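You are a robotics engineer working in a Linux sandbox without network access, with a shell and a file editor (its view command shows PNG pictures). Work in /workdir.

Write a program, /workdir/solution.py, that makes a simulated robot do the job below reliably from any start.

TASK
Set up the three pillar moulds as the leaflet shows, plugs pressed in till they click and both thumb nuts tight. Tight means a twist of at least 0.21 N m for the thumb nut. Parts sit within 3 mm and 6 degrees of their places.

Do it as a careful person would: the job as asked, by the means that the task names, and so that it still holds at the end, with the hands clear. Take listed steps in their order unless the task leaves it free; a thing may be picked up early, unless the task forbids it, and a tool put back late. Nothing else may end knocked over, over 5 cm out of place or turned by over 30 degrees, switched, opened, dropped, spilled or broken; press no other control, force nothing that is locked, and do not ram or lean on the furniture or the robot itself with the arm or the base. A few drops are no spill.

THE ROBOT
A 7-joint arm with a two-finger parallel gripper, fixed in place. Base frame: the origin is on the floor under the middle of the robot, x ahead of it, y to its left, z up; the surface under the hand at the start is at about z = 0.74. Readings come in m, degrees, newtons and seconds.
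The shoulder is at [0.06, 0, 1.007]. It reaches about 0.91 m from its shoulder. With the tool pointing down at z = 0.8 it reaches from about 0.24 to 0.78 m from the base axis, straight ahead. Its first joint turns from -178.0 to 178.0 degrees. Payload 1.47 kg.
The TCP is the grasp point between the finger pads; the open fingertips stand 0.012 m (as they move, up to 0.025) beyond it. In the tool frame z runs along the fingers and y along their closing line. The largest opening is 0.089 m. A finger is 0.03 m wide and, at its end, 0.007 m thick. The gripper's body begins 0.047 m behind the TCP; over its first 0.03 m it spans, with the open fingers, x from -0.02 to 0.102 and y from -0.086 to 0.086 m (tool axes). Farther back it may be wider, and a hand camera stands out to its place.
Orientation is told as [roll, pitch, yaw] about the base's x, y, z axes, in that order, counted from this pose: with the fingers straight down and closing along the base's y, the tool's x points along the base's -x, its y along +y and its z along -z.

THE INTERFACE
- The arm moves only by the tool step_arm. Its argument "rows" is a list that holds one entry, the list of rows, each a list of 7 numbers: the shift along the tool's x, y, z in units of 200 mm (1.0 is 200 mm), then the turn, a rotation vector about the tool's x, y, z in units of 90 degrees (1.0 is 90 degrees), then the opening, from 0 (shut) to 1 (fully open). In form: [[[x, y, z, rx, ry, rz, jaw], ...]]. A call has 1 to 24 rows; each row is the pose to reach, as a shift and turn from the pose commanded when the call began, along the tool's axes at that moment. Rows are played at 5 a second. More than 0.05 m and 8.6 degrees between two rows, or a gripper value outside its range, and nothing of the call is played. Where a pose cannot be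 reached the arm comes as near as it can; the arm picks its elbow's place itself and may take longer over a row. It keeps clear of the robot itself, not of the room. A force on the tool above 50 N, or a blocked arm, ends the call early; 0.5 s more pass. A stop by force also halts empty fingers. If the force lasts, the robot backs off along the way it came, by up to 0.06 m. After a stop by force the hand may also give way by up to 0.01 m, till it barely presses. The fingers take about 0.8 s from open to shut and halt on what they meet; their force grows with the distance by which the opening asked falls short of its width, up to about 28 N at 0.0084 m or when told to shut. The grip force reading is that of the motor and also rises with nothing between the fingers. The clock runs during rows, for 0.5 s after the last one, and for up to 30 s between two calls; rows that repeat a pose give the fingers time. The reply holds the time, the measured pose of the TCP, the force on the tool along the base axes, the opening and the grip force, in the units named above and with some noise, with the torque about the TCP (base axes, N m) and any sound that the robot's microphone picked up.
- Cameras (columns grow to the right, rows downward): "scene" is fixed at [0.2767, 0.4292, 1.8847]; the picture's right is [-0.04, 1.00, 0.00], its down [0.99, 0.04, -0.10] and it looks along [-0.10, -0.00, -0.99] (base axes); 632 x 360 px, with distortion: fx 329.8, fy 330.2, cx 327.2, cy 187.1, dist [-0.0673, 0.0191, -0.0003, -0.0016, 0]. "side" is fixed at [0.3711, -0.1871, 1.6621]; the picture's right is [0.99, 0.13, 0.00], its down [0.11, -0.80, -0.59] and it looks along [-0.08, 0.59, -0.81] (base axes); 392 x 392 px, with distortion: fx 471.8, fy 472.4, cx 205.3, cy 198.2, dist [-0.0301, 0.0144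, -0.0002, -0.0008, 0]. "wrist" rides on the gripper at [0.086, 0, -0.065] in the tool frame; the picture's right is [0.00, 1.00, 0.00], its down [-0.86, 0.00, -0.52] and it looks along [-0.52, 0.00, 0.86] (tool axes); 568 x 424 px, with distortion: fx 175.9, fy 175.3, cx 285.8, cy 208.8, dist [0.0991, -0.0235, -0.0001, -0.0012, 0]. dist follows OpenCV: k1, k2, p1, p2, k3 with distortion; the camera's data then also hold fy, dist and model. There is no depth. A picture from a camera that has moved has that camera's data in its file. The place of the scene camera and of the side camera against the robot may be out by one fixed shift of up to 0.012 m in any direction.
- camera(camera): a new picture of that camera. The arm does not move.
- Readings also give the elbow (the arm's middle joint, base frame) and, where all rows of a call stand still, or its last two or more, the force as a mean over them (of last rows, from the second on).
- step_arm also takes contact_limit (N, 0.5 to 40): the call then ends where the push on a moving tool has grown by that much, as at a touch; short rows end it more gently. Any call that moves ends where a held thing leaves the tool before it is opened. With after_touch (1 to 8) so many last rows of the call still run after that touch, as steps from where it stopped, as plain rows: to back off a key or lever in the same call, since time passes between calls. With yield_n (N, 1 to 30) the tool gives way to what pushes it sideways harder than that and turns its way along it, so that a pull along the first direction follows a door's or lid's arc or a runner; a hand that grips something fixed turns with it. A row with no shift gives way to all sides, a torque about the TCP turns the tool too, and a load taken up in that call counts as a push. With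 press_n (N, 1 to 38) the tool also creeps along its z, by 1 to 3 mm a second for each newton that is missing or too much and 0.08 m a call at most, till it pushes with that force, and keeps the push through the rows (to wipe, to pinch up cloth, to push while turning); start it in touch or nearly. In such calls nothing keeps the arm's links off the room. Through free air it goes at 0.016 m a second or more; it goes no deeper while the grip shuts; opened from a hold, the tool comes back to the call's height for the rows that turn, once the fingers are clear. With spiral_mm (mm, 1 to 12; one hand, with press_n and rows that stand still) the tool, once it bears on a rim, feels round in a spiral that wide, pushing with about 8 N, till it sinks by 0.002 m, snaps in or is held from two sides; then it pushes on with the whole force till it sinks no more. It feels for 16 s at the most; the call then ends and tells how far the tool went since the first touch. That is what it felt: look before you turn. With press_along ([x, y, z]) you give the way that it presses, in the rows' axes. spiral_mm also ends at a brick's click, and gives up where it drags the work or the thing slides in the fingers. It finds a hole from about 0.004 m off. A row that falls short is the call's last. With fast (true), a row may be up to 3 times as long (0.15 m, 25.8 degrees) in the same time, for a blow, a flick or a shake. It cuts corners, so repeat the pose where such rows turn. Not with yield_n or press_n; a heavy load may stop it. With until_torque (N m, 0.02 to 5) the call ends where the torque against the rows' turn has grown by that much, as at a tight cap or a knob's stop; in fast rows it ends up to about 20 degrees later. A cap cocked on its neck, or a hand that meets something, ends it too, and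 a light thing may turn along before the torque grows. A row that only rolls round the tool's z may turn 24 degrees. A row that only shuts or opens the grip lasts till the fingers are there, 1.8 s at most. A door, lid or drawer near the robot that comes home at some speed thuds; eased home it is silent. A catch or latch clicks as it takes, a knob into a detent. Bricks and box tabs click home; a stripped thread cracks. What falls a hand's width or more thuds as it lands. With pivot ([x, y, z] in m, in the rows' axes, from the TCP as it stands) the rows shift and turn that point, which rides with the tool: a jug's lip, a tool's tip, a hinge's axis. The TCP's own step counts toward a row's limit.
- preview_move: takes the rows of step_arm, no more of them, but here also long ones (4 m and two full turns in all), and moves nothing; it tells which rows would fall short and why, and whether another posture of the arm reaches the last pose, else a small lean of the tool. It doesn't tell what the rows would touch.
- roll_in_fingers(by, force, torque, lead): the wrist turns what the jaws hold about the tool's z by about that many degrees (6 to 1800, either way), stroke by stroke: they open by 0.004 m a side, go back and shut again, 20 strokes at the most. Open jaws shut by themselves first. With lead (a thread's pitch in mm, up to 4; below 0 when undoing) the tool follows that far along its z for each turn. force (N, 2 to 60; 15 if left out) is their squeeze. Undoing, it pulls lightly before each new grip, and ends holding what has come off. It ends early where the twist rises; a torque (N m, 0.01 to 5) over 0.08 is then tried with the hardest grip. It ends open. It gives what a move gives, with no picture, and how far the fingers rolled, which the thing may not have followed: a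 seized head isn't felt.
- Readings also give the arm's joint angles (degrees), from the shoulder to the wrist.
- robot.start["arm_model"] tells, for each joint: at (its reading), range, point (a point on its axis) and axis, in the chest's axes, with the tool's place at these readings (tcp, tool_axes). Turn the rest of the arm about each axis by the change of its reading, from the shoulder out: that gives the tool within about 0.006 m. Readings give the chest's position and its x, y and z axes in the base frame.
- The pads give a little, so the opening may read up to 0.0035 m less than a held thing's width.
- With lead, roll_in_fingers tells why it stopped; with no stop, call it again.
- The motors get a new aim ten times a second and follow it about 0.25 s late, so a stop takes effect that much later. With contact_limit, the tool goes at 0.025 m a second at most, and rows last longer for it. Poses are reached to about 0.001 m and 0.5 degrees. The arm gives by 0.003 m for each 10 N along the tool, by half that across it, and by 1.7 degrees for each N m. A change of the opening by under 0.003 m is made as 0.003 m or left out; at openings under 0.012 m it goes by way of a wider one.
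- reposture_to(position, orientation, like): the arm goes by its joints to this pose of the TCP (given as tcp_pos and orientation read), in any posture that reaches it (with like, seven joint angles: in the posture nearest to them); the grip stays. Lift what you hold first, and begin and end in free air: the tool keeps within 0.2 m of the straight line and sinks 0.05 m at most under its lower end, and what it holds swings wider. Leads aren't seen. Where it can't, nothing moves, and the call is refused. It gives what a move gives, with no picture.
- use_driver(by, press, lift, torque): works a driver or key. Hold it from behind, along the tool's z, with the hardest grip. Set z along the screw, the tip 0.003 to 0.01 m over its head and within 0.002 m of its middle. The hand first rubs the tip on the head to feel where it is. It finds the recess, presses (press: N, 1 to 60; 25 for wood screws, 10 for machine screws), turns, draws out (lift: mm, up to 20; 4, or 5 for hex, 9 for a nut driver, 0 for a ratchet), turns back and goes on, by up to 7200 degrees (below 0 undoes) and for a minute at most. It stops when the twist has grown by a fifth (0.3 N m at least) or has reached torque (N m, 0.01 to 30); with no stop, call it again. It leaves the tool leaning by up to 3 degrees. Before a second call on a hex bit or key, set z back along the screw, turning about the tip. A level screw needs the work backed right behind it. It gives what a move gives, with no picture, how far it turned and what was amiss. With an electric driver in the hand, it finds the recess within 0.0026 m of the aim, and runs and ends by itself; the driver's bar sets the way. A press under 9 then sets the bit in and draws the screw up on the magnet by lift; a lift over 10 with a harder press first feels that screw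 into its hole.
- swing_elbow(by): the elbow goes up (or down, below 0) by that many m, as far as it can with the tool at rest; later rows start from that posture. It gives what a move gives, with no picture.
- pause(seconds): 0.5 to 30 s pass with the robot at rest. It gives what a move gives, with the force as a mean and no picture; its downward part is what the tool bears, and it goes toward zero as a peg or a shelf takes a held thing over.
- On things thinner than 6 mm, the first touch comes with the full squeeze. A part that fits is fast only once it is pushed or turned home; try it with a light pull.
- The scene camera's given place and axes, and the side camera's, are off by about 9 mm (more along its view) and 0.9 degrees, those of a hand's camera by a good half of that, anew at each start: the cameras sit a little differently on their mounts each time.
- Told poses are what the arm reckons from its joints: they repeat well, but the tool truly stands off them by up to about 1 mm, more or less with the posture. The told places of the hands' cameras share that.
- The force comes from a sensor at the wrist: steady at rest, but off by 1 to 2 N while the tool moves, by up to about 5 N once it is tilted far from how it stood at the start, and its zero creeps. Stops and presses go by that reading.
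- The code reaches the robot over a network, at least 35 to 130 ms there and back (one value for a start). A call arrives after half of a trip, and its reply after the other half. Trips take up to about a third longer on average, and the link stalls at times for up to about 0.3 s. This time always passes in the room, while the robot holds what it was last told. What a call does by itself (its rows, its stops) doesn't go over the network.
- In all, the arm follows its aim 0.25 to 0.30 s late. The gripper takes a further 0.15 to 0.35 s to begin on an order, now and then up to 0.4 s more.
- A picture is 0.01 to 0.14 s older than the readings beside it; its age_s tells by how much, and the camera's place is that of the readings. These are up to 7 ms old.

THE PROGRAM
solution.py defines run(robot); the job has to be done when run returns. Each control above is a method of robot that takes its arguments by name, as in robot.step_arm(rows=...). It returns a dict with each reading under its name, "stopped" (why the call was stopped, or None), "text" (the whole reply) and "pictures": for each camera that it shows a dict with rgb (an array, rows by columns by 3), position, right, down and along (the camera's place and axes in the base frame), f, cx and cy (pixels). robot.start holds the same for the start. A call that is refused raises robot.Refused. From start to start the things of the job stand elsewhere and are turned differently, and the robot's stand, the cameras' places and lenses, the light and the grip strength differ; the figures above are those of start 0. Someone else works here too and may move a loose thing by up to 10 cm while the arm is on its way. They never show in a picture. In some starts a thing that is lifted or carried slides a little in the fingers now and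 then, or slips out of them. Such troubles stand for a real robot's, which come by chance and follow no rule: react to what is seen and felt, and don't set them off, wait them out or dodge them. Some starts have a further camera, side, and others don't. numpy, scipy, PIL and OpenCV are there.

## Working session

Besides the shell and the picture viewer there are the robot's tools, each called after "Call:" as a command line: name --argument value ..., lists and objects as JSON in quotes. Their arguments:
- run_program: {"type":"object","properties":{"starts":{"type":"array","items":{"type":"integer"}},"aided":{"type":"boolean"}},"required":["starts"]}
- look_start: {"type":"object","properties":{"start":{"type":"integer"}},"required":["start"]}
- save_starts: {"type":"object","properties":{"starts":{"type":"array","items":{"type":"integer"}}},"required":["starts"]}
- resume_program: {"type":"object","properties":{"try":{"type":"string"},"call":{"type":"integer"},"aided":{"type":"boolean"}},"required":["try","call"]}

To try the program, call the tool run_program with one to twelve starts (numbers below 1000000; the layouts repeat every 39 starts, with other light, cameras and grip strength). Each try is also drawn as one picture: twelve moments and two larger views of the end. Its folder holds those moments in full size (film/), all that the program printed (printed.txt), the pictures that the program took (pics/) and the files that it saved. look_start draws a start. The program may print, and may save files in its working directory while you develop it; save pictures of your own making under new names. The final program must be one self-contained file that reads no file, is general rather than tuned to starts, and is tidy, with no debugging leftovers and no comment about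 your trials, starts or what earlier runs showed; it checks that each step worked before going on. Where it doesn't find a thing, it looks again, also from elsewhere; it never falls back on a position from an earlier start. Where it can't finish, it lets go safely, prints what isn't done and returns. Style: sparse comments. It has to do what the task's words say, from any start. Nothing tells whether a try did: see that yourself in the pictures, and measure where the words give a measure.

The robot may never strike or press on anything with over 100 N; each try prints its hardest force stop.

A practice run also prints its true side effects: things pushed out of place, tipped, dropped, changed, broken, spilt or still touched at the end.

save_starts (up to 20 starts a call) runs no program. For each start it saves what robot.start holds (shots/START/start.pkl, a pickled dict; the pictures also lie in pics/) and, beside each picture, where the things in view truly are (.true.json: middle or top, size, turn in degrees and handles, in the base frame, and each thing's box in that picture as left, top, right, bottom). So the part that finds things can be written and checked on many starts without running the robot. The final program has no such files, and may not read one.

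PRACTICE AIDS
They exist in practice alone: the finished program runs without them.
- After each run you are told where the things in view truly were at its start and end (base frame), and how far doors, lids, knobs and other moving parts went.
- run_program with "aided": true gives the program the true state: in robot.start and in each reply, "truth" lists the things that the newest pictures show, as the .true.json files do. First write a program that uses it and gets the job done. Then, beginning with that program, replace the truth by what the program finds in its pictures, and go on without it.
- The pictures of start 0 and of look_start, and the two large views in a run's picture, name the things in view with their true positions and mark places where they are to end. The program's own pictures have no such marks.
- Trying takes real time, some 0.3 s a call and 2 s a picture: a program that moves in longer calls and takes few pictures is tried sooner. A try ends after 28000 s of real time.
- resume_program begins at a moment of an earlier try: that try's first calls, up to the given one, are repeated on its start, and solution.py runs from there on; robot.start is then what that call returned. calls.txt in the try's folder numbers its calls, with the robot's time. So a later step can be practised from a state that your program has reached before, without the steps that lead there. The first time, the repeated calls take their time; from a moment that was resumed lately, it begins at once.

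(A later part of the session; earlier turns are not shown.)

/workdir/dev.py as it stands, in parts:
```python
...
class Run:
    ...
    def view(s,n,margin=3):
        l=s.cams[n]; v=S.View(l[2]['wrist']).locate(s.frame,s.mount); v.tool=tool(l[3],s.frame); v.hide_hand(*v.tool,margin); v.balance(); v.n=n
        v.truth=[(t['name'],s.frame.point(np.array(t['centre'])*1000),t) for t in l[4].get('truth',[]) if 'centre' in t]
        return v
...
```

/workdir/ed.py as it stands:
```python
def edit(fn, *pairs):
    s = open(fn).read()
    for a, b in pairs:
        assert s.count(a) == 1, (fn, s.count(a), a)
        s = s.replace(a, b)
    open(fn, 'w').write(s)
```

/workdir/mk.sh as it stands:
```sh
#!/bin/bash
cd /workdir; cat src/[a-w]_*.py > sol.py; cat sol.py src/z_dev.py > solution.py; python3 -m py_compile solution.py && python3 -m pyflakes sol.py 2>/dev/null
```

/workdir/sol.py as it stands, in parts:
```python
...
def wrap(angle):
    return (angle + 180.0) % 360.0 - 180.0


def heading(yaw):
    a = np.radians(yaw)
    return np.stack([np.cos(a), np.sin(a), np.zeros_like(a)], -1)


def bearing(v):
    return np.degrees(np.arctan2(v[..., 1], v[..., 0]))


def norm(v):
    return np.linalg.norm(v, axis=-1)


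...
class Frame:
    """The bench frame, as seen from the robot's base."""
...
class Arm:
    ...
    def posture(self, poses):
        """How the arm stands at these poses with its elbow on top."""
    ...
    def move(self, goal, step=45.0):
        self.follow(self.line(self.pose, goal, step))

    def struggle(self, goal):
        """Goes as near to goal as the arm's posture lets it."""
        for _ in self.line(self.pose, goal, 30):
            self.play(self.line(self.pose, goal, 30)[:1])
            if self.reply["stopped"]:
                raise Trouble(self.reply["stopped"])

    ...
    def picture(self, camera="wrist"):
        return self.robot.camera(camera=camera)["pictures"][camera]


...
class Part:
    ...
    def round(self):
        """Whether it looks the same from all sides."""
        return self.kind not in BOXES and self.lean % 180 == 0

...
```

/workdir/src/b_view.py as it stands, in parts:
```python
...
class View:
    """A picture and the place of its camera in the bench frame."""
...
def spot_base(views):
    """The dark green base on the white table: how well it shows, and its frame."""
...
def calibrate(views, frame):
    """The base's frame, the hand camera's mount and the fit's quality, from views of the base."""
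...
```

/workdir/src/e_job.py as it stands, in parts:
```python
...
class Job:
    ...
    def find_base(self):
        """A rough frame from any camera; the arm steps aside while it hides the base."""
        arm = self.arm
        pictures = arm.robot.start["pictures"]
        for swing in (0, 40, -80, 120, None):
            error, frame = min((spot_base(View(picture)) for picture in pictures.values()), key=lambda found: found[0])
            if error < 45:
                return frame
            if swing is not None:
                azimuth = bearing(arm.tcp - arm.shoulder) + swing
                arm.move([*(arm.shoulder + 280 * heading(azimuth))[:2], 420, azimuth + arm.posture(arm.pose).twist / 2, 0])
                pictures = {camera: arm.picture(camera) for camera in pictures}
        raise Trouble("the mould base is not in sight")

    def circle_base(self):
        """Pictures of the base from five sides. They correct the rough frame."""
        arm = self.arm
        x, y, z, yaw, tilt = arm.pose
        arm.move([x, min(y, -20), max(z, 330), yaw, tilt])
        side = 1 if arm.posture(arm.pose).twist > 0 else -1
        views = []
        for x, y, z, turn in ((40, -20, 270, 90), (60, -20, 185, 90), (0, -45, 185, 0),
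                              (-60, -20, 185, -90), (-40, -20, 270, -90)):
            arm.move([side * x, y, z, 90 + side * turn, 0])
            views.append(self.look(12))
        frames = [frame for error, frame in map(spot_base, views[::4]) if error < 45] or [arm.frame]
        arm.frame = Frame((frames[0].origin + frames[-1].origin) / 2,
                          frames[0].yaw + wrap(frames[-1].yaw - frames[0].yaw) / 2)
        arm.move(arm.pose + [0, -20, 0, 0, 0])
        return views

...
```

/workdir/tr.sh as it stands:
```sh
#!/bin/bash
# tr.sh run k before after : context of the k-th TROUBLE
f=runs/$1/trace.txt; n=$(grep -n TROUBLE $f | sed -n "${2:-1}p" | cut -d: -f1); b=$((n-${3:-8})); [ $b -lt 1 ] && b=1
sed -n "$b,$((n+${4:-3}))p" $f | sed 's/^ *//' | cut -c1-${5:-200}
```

```bash
cd /workdir && python3 - <<'E'
from ed import edit
edit('src/e_job.py',
("""        \"\"\"A rough frame from any camera; the arm steps aside while it hides the base.\"\"\"
""", """        \"\"\"A rough frame from all the cameras; the arm steps aside while it hides the base.\"\"\"
"""),
("""        for swing in (0, 40, -80, 120, None):
            error, frame = min((spot_base(View(picture)) for picture in pictures.values()), key=lambda found: found[0])
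            if error < 45:
                return frame
            if swing is not None:
                azimuth = bearing(arm.tcp - arm.shoulder) + swing
                arm.move([*(arm.shoulder + 280 * heading(azimuth))[:2], 420, azimuth + arm.posture(arm.pose).twist / 2, 0])
                pictures = {camera: arm.picture(camera) for camera in pictures}
""", """        for azimuth in (45, 0, -45, 70, 20):
            score, frame = spot_base(map(View, pictures.values()))
            if score > 0.7:
                return frame
            arm.struggle([*(arm.shoulder + 300 * heading(azimuth))[:2], 420, azimuth, 0])
            pictures = {camera: arm.picture(camera) for camera in pictures}
"""),
("""        frames = [frame for error, frame in map(spot_base, views[::4]) if error < 45] or [arm.frame]
        arm.frame = Frame((frames[0].origin + frames[-1].origin) / 2,
                          frames[0].yaw + wrap(frames[-1].yaw - frames[0].yaw) / 2)
""", """        score, frame = spot_base(views)
        if score > 1:
            arm.frame = frame
"""))
E
cat > t22.py <<'E'
from dev import *
for d in sorted(glob.glob('runs/02[267]_start*/log.pkl'))[int(sys.argv[1])::2]:
    R=Run(d.split('/')[1]); ns=[n for n,l in R.cams.items() if 'wrist' in l[2]][:12]
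    if len(ns)<12 or not R.bench: continue
    V=[R.view(n,12) for n in ns]; sc,f=S.spot_base(V[:5]); F,m,sh=S.calibrate(V,f)
    print(d[5:-8],'%.1f'%sc,(f.origin-R.frame.origin)[:2].round(),round(f.yaw-R.frame.yaw,1),'>',S.norm(F.origin-R.frame.origin).round(1),round(sh,2),end=' | ',flush=True)
E
./mk.sh; (sleep 2; python3 t22.py 1 > o1.txt 2>&1) & python3 t22.py 0; wait; cat o1.txt
```

```text
022_start11 3.9 [-2. -2.] 1.0 > 0.0 0.86 | 022_start16 4.0 [-1. -1.] -0.1 > 0.0 0.9 | 022_start15 4.1 [-1. -2.] 0.0 > 0.0 0.9 | 022_start19 4.3 [0. 1.] 1.0 > 0.0 0.93 | 022_start21 4.2 [-2.  6.] -0.0 > 0.0 0.91 | 022_start23 4.3 [-1.  0.] 0.0 > 0.0 0.89 | 022_start29 4.3 [-1. -1.] 1.0 > 0.0 0.87 | 022_start6 4.5 [0. 2.] 1.0 > 0.0 0.9 | 026_start25 4.1 [ 2. -2.] -0.0 > 0.0 0.94 | 026_start27 4.1 [-0.  2.] -1.0 > 0.0 0.86 | 026_start31 4.2 [-0. -2.] -0.0 > 0.0 0.93 | 026_start33 4.0 [-1. -1.] 1.0 > 0.0 0.8 | 026_start36 4.1 [-1.  9.] 1.1 > 0.1 0.9 | 026_start38 4.4 [-0. -3.] 1.0 > 0.0 0.87 | 027_start107 4.4 [-0. -1.] 0.9 > 0.0 0.9 | 027_start78 4.2 [ 3. -1.] 1.0 > 0.0 0.93 | 027_start80 4.5 [-0.  0.] 0.0 > 0.0 0.9 | 027_start82 4.4 [1. 1.] 0.9 > 0.0 0.92 | 027_start85 4.0 [-0.  4.] 1.1 > 0.0 0.88 | 027_start98 4.3 [-4. -1.] 1.1 > 0.0 0.92 | Traceback (most recent call last):
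  File "/workdir/t22.py", line 3, in <module>
    R=Run(d.split('/')[1]); ns=[n for n,l in R.cams.items() if 'wrist' in l[2]][:12]
  File "/workdir/dev.py", line 71, in __init__
    o,y,s.mount=list(s.cams.values())[-1][5]; s.frame=S.Frame(o,y)
                ~~~~~~~~~~~~~~~~~~~~~^^^^
IndexError: list index out of range
```

```bash
cd /workdir && sed -i "s#glob.glob('runs/02\[267\]_start\*/log.pkl'))\[int(sys.argv\[1\])::2\]#glob.glob('runs/'+sys.argv[1]+'/log.pkl'))#" t22.py && python3 t22.py 027_start95; echo; ./tr.sh 027_start102 1 12 2 170 | grep -v "measure"; echo; ./tr.sh 027_start80 2 12 2 170 | grep -v measure; grep -n "> search\|> examine\|recognise\|TROUBLE" runs/027_start80/trace.txt | tail -22 | cut -c1-110 | sed 's/  */ /g' | tr '\n' ';'
```

```text
027_start95 4.1 [ 6. -2.] -0.1 > 0.9 0.94 | 
.#49 t65 step  p[-288.5  -35.8   60.8  130.2   -0. ] w56.0 F[-0.1 -0.1  0.5] q[17 22  0 -1]  
> reach_down [-288.3  -35.5   38.5  130.     0. ] blue plug[-288.3  -35.5    0.   130. ]
!#50 t66 step {'contact_limit': 5} p[-288.6  -35.5   38.1  130.2    0.1] w56.0 F[-0.1 -0.2  0.2] q[17 22 -4  3]  
.#51 t68 step  p[-288.3  -35.7   38.   129.9    0.1] w44.5 F[ 0.  -0.2  0.1] q[17 22 -4  3]  
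> check_hold ([-0.6  0.8  0. ] [-0.8 -0.6  0. ]) (0 -3 3)
#52 cam TRUE mould plug [-289.1  -35.8   13. ] rel [ 0.4 -0.8 25. ] tilt 0 yaw -43
> fit_plug blue plug*[62.  0. 12. 20.]
> carry blue plug*[62.  0. 12. 20.] 15
!#53 t74 step  p[-57.5 -53.4 106.   57.3  -0.4] w33.5 F[ 0.  -0.2  0.4] q[-5  7  6 30] 12: the held thing left the tool {'heard': 'thud'}
> back_off
!#54 t75 step  p[-57.7 -53.3 106.1  57.3  -0.3] w45.5 F[-0.2  0.1  0.3] q[-5  8  6 30]  {'heard': 'thud'}

> reach_down [-364.   -45.4   75.9  140.    10. ] medium tube[-364.9  -44.7    0.   140. ]
!#143 t263 step {'contact_limit': 5} p[-364.4  -45.    75.4  140.2   10.1] w55.6 F[-0.5 -0.1 -0.4] q[ 89  12 -12   7]  
.#144 t265 step  p[-364.5  -45.2   75.5  140.2   10.1] w43.5 F[-0.6 -0.2 -0.5] q[ 89  12 -12   7]  
> check_hold ([-0.8  0.6  0. ] [-0.6 -0.8  0. ]) (0 -3 3)
#145 cam TRUE medium mould tube [-364.6  -44.9   40. ] rel [-5.9  0.  35. ] tilt 0 yaw -80
> fit_tube medium tube*[ -5.   0.  25. 150.]
> slide_on medium tube*[ -5.   0.  25. 150.] 11.00 12
> carry medium tube*[ -5.   0.  25. 150.] 19.00
!#146 t272 step  p[ -3.7  -0.2 131.7 149.8   9.8] w33.2 F[-0.3 -0.1 -0.4] q[ 50  16   4 -43] 22: the held thing left the tool 
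> back_off
.#147 t273 step  p[ -3.9  -0.3 131.7 149.8   9.8] w45.2 F[-0.4  0.  -0.2] q[ 50  16   4 -43]  
554: = recognise (0.26 medium tube[-46.8 38.9 0. 0. ]);555: = recognise (0.35 medium tube[-54.7 36.1 0. 0. ]);557: > examine medium tube[0. 0. 0. 0.] [232.1 163.6 22. ];560: = recognise (0.10 medium tube[187.1 118.6 0. 0. ]);562: > examine medium tube[0. 0. 0. 0.] [-227.8 155.6 22. ];565: = recognise (0.10 medium tube[-272.8 110.6 0. 0. ]);584: > search medium tube[0. 0. 0. 0.] [7];586: > examine medium tube[0. 0. 0. 0.] [ 72.1 -40.3 22. ];599: = recognise (0.18 medium tube[ 51.6 -34.2 0. 0. ]);600: = recognise (0.22 medium tube[ 52.9 -29.9 12. 0. ]);602: > examine medium tube[0. 0. 0. 0.] [-229.9 157.6 22. ];605: = recognise (0.10 medium tube[-274.9 112.6 0. 0. ]);607: > examine medium tube[0. 0. 0. 0.] [-437.8 177.6 22. ];610: = recognise (0.10 medium tube[-482.8 132.6 0. 0. ]);628: > search medium tube[0. 0. 0. 0.] [7];630: > examine medium tube[0. 0. 0. 0.] [-75.9 -40.3 22. ];643: = recognise (0.21 medium tube[-24.2 -54.8 31.9 332.4 65. ]);644: = recognise (0.24 medium tube[-56.7 -37.8 0. 0. ]);646: > examine medium tube[0. 0. 0. 0.] [234.1 159.6 22. ];649: = recognise (0.10 medium tube[189.1 114.6 0. 0. ]);651: > examine medium tube[0. 0. 0. 0.] [-439.8 181.6 22. ];654: = recognise (0.10 medium tube[-484.8 136.6 0. 0. ]);
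```

```bash
cd /workdir && ./tr.sh 027_start80 3 5 1 170; echo; ./tr.sh 027_start95 3 14 1 170 | grep -v "^\."; echo; grep "recognise" runs/027_start113/trace.txt | tail -2; python3 t16.py 027 >/dev/null; grep -n "> transfer" runs/027_start82/trace.txt | sed 's/.*transfer//' | cut -c1-130 | tail -8
```

```text
= measure (0.07 medium tube*[ -6.9   4.3  23.5 150. ])
= measure (0.17 medium tube*[ -5.2  -5.3  39.9 150. ])
= measure (0.15 medium tube*[ -4.8  -4.9  39.9 150. ])
= measure (0.19 medium tube*[ -8.4  -2.5  59.9 150. ])
= measure (0.16 medium tube*[  0.4  -4.8  62.4 150. ])
TROUBLE the medium tube is not where it was put
> straighten

!#257 t571 swin {'by': 0.2} p[272.7  44.  286.4 204.9 -29.9] w26.6 F[0.2 0.1 0.4] T-0.02 q[ -14  -25   -4 -146]  {'out of reach, approached': 'row 1'}
> sight pin[ 277.4   46.4    8.  -155. ]
#258 cam TRUE wick pin [276.3  46.5  66. ] rel [106.1   1.7 193.2] tilt 1 yaw -175
= measure (0.76 pin[ 276.9   44.4    8.  -155. ])
= spot (0.94 pin[ 277.4   44.4    8.  -155. ])
= measure (0.78 pin[ 275.5   43.5    8.  -155. ])
> reach_down [ 271.2   41.5  179.5 -155.   -30. ] pin[ 275.5   43.5    8.  -155. ]
!#259 t576 step {'contact_limit': 5} p[271.2  42.2 179.5 204.9 -30.2] w26.6 F[ 0.3 -0.1  0.2] q[ -12  -26   -3 -144]  
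> sight pin[ 275.5   43.5    8.  -155. ]
#260 cam TRUE wick pin [276.3  46.5  66. ] rel [ 51.5   1.6 101.3] tilt 1 yaw -175
= measure (0.61 pin[ 277.    44.7    8.  -155. ])
= spot (0.71 pin[ 283.5   47.5    8.  -155. ])
= measure (0.46 pin[ 281.1   46.6    8.  -155. ])
TROUBLE the pin is not where it was
> back_off

      = recognise (0.55 pin[-52.2 -93.4   1.5 197.4  86.5])
      = recognise (0.53 pin[-52.5 -93.7   1.5 197.4  86.5])
 M(nut[424.2 -39.    0.   45. ] y50 turn0 slant0 c1 -> nut*[-112.     0.   128.   197.4])
 M(pin[243.5  49.4   8.    0. ] y0 turn0 slant-30 c16 -> pin[ 216.9  -59.     1.5 -180.    86.5])
 M(nut[252.8 118.9   0.    0. ] y-175 turn0 slant5 c73 -> nut[424.2 -19.    0.   45. ])
 M(nut[252.2 119.3   0.    0. ] y-175 turn0 slant5 c74 -> nut[424.2 -19.    0.   45. ])
 M(nut[424.2 -19.    0.   45. ] y50 turn0 slant0 c1 -> nut*[112.   0. 128. 172.])
 M(pin[323.6  47.    8.    0. ] y20 turn0 slant0 c1 -> pin*[-66.   0.  21. 160.])
 M(pin[283.6  48.    8.    0. ] y65 turn0 slant0 c0 -> pin*[-5.  0. 21. 95.])
 M(pin[215.  -53.    1.5 180.3  86.5] y180 turn0 slant-32 c52 -> pin*[ 62.   0.  21. 135.])
```

```bash
cd /workdir && ls && wc -l src/*.py && cat mk.sh && cat src/a_arm.py
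```

```text
__pycache__
a.txt
arm0.py
b.txt
bases.pkl
cache
dev.py
ed.py
exp1.py
exp2.py
exp3.py
exp4.py
exp5.py
exp6.py
exp7.py
fitbase.py
fitlib.py
fitparts.py
geo.py
lay.py
ls2.py
ls_starts.py
mk.sh
mont.py
o.png
o1.txt
o2.txt
pics
pr.sh
runs
shots
sol.py
solution.py
src
src_v1
start0
t1.py
t10.py
t11.py
t12.py
t13.py
t14.py
t15.py
t16.py
t17.py
t18.py
t19.py
t2.py
t20.py
t21.py
t22.py
t3.py
t4.py
t5.py
t6.py
t7.py
t8.py
t9.py
tr.sh
v
v1.py
x9.pkl
x_wall.py
  303 src/a_arm.py
  242 src/b_view.py
  378 src/c_things.py
  368 src/d_plan.py
  437 src/e_job.py
   41 src/x_drop.py
   59 src/x_survey.py
   73 src/z_dev.py
 1901 total
#!/bin/bash
cd /workdir; cat src/[a-w]_*.py > sol.py; cat sol.py src/z_dev.py > solution.py; python3 -m py_compile solution.py && python3 -m pyflakes sol.py 2>/dev/null
"""Sets up three pillar moulds: plugs, tubes, wick bar, thumb nuts, wick pins.

Lengths are in mm and angles in degrees. Places are in the bench frame: its origin lies on
the table under the middle of the mould base, x runs along the base, y away from the robot.
A hand pose is (x, y, z, yaw, tilt): the camera side of the hand faces yaw, and the fingers
lean that way by tilt.
"""
import collections
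import contextlib
import functools
import heapq
import itertools
import re
from dataclasses import dataclass, field, replace

import cv2
import numpy as np
from scipy.spatial.transform import Rotation

TABLE_Z = 740.0
FULL_OPEN = 88.8
UP = np.array([0.0, 0.0, 1.0])


class Trouble(Exception):
    """A step did not go as planned."""


def wrap(angle):
    return (angle + 180.0) % 360.0 - 180.0


def heading(yaw):
    a = np.radians(yaw)
    return np.stack([np.cos(a), np.sin(a), np.zeros_like(a)], -1)


def bearing(v):
    return np.degrees(np.arctan2(v[..., 1], v[..., 0]))


def norm(v):
    return np.linalg.norm(v, axis=-1)


def dot(a, b):
    return (a * b).sum(-1)


def unit(v):
    return v / (norm(v)[..., None] + 1e-12)


def across(v, axis):
    """The direction of v, seen along an axis."""
    return unit(v - dot(v, axis)[..., None] * axis)


def spin(yaw):
    return np.stack([heading(yaw), heading(yaw + 90.0), UP], -1)


def tool_axes(pose):
    pose = np.asarray(pose, float)
    ahead, tilt = heading(pose[..., 3]), np.radians(pose[..., 4:5])
    x = np.cos(tilt) * ahead + np.sin(tilt) * UP
    z = np.sin(tilt) * ahead - np.cos(tilt) * UP
    return np.stack([x, np.cross(z, x), z], -1)


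def raised(pose, by):
    return np.asarray(pose, float) + [0, 0, by, 0, 0]


@dataclass
class Frame:
    """The bench frame, as seen from the robot's base."""
    origin: np.ndarray
    yaw: float

    def point(self, p):
        return (p - self.origin) @ spin(self.yaw)

    def axes(self, axes):
        return spin(self.yaw).T @ axes


# ---------------------------------------------------------------- the hand's shape

CAMERA_IN_TOOL = np.array([85.0, 0.0, -66.0])


def tip_reach(opening):
    """How far the fingertips stand beyond the TCP."""
    return np.sqrt(55.0 ** 2 - (opening / 2 - 9) ** 2) - 29.9


def block_points(near, far, spacing=5.0):
    """Surface points of a block between two rectangles, each (x0, x1, y0, y1, z)."""
    near, far = np.array(near, float), np.array(far, float)
    sizes = (max(near[1] - near[0], far[1] - far[0]), max(near[3] - near[2], far[3] - far[2]),
             abs(far - near).max())
    a, b, c = np.meshgrid(*(np.linspace(0, 1, int(size / spacing) + 2) for size in sizes))
    shell = (a % 1 == 0) | (b % 1 == 0) | (c % 1 == 0)
    a, b, cut = a[shell], b[shell], near + c[shell][:, None] * (far - near)
    return np.stack([cut[:, 0] + a * (cut[:, 1] - cut[:, 0]),
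                     cut[:, 2] + b * (cut[:, 3] - cut[:, 2]), cut[:, 4]], 1)


@functools.lru_cache(None)
def hand_pieces(opening):
    """Convex pieces of the hand, as points in the tool frame."""
    tip, gap = tip_reach(opening), opening / 2
    elbow_y = np.interp(opening, [0, 40, 89], [53, 70, 86])
    elbow_z = np.interp(opening, [0, 40, 89], [-40, -51, -70])
    pad, knuckle = (-15.5, 15.5, gap, gap + 7), (-15.5, 15.5, gap, gap + 13)
    elbow = (-15.5, 15.5, min(gap, 25), elbow_y)
    finger = [block_points((*pad, tip), (*pad, tip - 12)),
              block_points((*knuckle, tip - 12), (*knuckle, tip - 38)),
              block_points((*knuckle, tip - 38), (*elbow, elbow_z + 6), 6),
              block_points((*elbow, elbow_z + 6), (-15.5, 15.5, 25, 50, -100), 8)]
    pieces = finger + [piece * [1, -1, 1] for piece in finger] + [
        block_points((-23, 23, -51, 51, -47), (-38, 38, -51, 51, -100), 6),
        block_points((-38, 38, -51, 51, -100), (-40, 40, -56, 51, -175), 10),
        block_points((-40, 40, -40, 40, -175), (-45, 45, -45, 45, -300), 16),
        block_points((-56, -33, -19, 19, -80), (-56, -33, -19, 19, -120), 6)]
    for piece in pieces:
        chamfer = max(76, elbow_y + 7) - abs(piece[:, 1])
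        piece[:, 0] = np.clip(piece[:, 0], -chamfer, chamfer)
    camera = block_points((-13, 13, -13, 13, 1), (-13, 13, -13, 13, -25))
    return pieces + [CAMERA_IN_TOOL + camera @ Rotation.from_euler("y", -31, degrees=True).as_matrix().T,
                     block_points((70, 98, -12, 12, -88), (30, 60, -12, 12, -130), 8)]


# ---------------------------------------------------------------- the arm

@dataclass
class Posture:
    head: np.ndarray            # where the hand's axis passes the wrist
    wrist: np.ndarray
    elbow: np.ndarray
    slack: np.ndarray           # how far the wrist stays from the outer and the inner end of its reach
    roll: np.ndarray            # the last three joints; the wrist flips over where it is not bent
    bend: np.ndarray
    twist: np.ndarray

    @property
    def leeway(self):
        return np.min([self.slack - 4, 100 - abs(self.roll), self.bend - 13, 172 - abs(self.twist)], 0)

    @property
    def strain(self):
        cost = (0.4 * np.maximum(0, 30 - self.slack) + 0.3 * np.maximum(0, abs(self.roll) - 25)
                + np.maximum(0, 25 - self.bend) + 0.3 * np.maximum(0, abs(self.twist) - 135) + 0.01 * abs(self.twist))
        return np.where(self.leeway > 4, cost, np.inf)


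class Arm:
    def __init__(self, robot):
        self.robot = robot
        self.reply = robot.start
        self.frame = Frame(np.array([0.0, 0.0, TABLE_Z]), 0.0)
        self.opening = FULL_OPEN
        model = robot.start["arm_model"]
        joints = np.array(model["point"]) * 1000
        chest = np.array(robot.start["chest position"]) * 1000
        self.shoulder_in_base = chest + joints[0] @ np.array(robot.start["chest axes"])
        self.upper_arm, self.forearm = norm(joints[3] - joints[1]), norm(joints[4] - joints[3])
        self.crook = np.arccos(abs(unit(joints[4] - joints[3]) @ model["axis"][4]))
        to_tcp = np.array(model["tcp"]) * 1000 - joints[4]
        self.hand_length = abs(to_tcp @ np.array(model["axis"][6]))
        self.wrist_link = np.sqrt(to_tcp @ to_tcp - self.hand_length ** 2)

    @property
    def shoulder(self):
        return self.frame.point(self.shoulder_in_base)

    @property
    def tcp(self):
        return self.frame.point(np.array(self.reply["tcp_pos"]) * 1000)

    @property
    def axes(self):
        turn = Rotation.from_euler("xyz", self.reply["orientation"], degrees=True)
        return self.frame.axes(turn.as_matrix() @ np.diag([-1.0, 1.0, -1.0]))

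    @property
    def pose(self):
        axes = self.axes
        return np.array([*self.tcp, bearing(axes[:, 1]) + 90, np.degrees(np.arcsin(axes[2, 0]))])

    @property
    def width(self):
        return self.reply["grip_width"] * 1000

    @property
    def home(self):
        """An easy pose, high up between the robot and the mould base."""
        azimuth = bearing(-self.shoulder)
        return np.array([*(self.shoulder + 300 * heading(azimuth))[:2], 400, azimuth, 0])

    @property
    def wound(self):
        joints = np.abs(self.reply["joint angles"])
        return joints[0] > 150 or joints[2] > 75 or joints[4] > 100

    def posture(self, poses):
        """How the arm stands at these poses with its elbow on top."""
        poses = np.asarray(poses, float)
        x, y, z = np.moveaxis(tool_axes(poses), -1, 0)
        head = poses[..., :3] - self.hand_length * z
        along = unit(head - self.shoulder)
        for _ in range(4):
            wrist = head - self.wrist_link * across(along, z)
            out, distance = unit(wrist - self.shoulder), norm(wrist - self.shoulder)[..., None]
            down = across(-UP, out)
            dip = np.arccos(np.clip((distance ** 2 + self.forearm ** 2 - self.upper_arm ** 2) / (2 * distance * self.forearm), -1, 1))
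            along = np.cos(dip + self.crook) * out + np.sin(dip + self.crook) * down
        side = np.cross(out, down)
        return Posture(head, wrist, elbow=wrist - self.forearm * (np.cos(dip) * out + np.sin(dip) * down),
                       slack=np.minimum(self.upper_arm + self.forearm - distance, distance - 110)[..., 0],
                       roll=np.degrees(np.arctan2(dot(z, side), dot(z, np.cross(side, along)))),
                       bend=np.degrees(np.arccos(np.clip(dot(z, along), -1, 1))),
                       twist=np.degrees(np.arctan2(dot(along, y), dot(along, x))))

    def line(self, start, goal, step=45.0, turn=8.0):
        """Poses from start to goal, turning the way that the last joint allows."""
        start, goal = np.array(start, float), np.array(goal, float)
        change = goal - start
        change[3] = wrap(change[3])
        if abs(change[3]) > 6:
            swing = wrap(bearing(goal[:3] - self.shoulder) - bearing(start[:3] - self.shoulder))
            first, last = self.posture([start, goal]).twist
            change[3] += 360 * round((swing + last - first - change[3]) / 360)
        count = int(max(norm(change[:3]) / step, norm(change[3:]) / turn)) + 1
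        return start + np.arange(1, count + 1)[:, None] / count * change

    def play(self, poses, **options):
        """One call of rows, counted from the measured pose. Tells whether it ran through."""
        tcp, axes = self.tcp, self.axes
        rows = [[*((pose[:3] - tcp) @ axes / 200),
                 *(Rotation.from_matrix(axes.T @ tool_axes(pose)).as_rotvec(degrees=True) / 90),
                 np.clip(self.opening / FULL_OPEN, 0, 1)] for pose in poses]
        self.reply = self.robot.step_arm(rows=[np.array(rows).tolist()], **options)
        return not self.reply["stopped"] and not any("out of reach" in key for key in self.reply)

    def follow(self, poses):
        poses = list(poses)
        while poses:
            batch, poses = poses[:23], poses[23:]
            if not self.play(batch + batch[-1:]):
                raise Trouble(self.reply["stopped"] or "a pose is out of reach")

    def move(self, goal, step=45.0):
        self.follow(self.line(self.pose, goal, step))

    def struggle(self, goal):
        """Goes as near to goal as the arm's posture lets it."""
        for _ in self.line(self.pose, goal, 30):
            self.play(self.line(self.pose, goal, 30)[:1])
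            if self.reply["stopped"]:
                raise Trouble(self.reply["stopped"])

    def grip(self, opening):
        self.opening = opening
        self.reply = self.robot.step_arm(rows=[[[0, 0, 0, 0, 0, 0, min(opening / FULL_OPEN, 1)]]])

    def touch(self, goal, force=3.0, step=2.0):
        """Goes gently towards goal till something is in the way. Returns the height left."""
        step = max(step, norm(goal[:3] - self.tcp) / 22)
        self.play(self.line(self.pose, goal, step), contact_limit=force)
        if "left the tool" in (self.reply["stopped"] or ""):
            raise Trouble(self.reply["stopped"])
        return self.tcp[2] - goal[2]

    def press(self, force, rows=2, **options):
        self.play([self.pose] * rows, press_n=force, press_along=(-UP @ self.axes).tolist(), **options)

    def roll(self, by, force, torque, lead):
        self.reply = self.robot.roll_in_fingers(by=float(by), force=force, torque=torque, lead=lead)
        self.opening = self.width
        return abs(self.reply["fingers rolled"])

    def lift_elbow(self):
        if abs(self.reply["joint angles"][2]) > 20:
            with contextlib.suppress(self.robot.Refused):
                self.reply = self.robot.swing_elbow(by=0.2)

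    def unwind(self, pose):
        """Goes to pose with the elbow up and the arm in one upright plane."""
        place = self.frame.origin + spin(self.frame.yaw) @ pose[:3]
        axes = spin(self.frame.yaw) @ tool_axes(pose) @ np.diag([-1.0, 1.0, -1.0])
        posture = np.array([bearing(place - self.shoulder_in_base), -10, 0, 110, 0, 80, -self.posture(pose).twist])
        for share in (0.5, 1):
            like = share * posture + (1 - share) * np.array(self.reply["joint angles"])
            with contextlib.suppress(self.robot.Refused):
                self.reply = self.robot.reposture_to(
                    position=(place / 1000).tolist(), like=like.tolist(),
                    orientation=Rotation.from_matrix(axes).as_euler("xyz", degrees=True).tolist())

    def picture(self, camera="wrist"):
        return self.robot.camera(camera=camera)["pictures"][camera]
```

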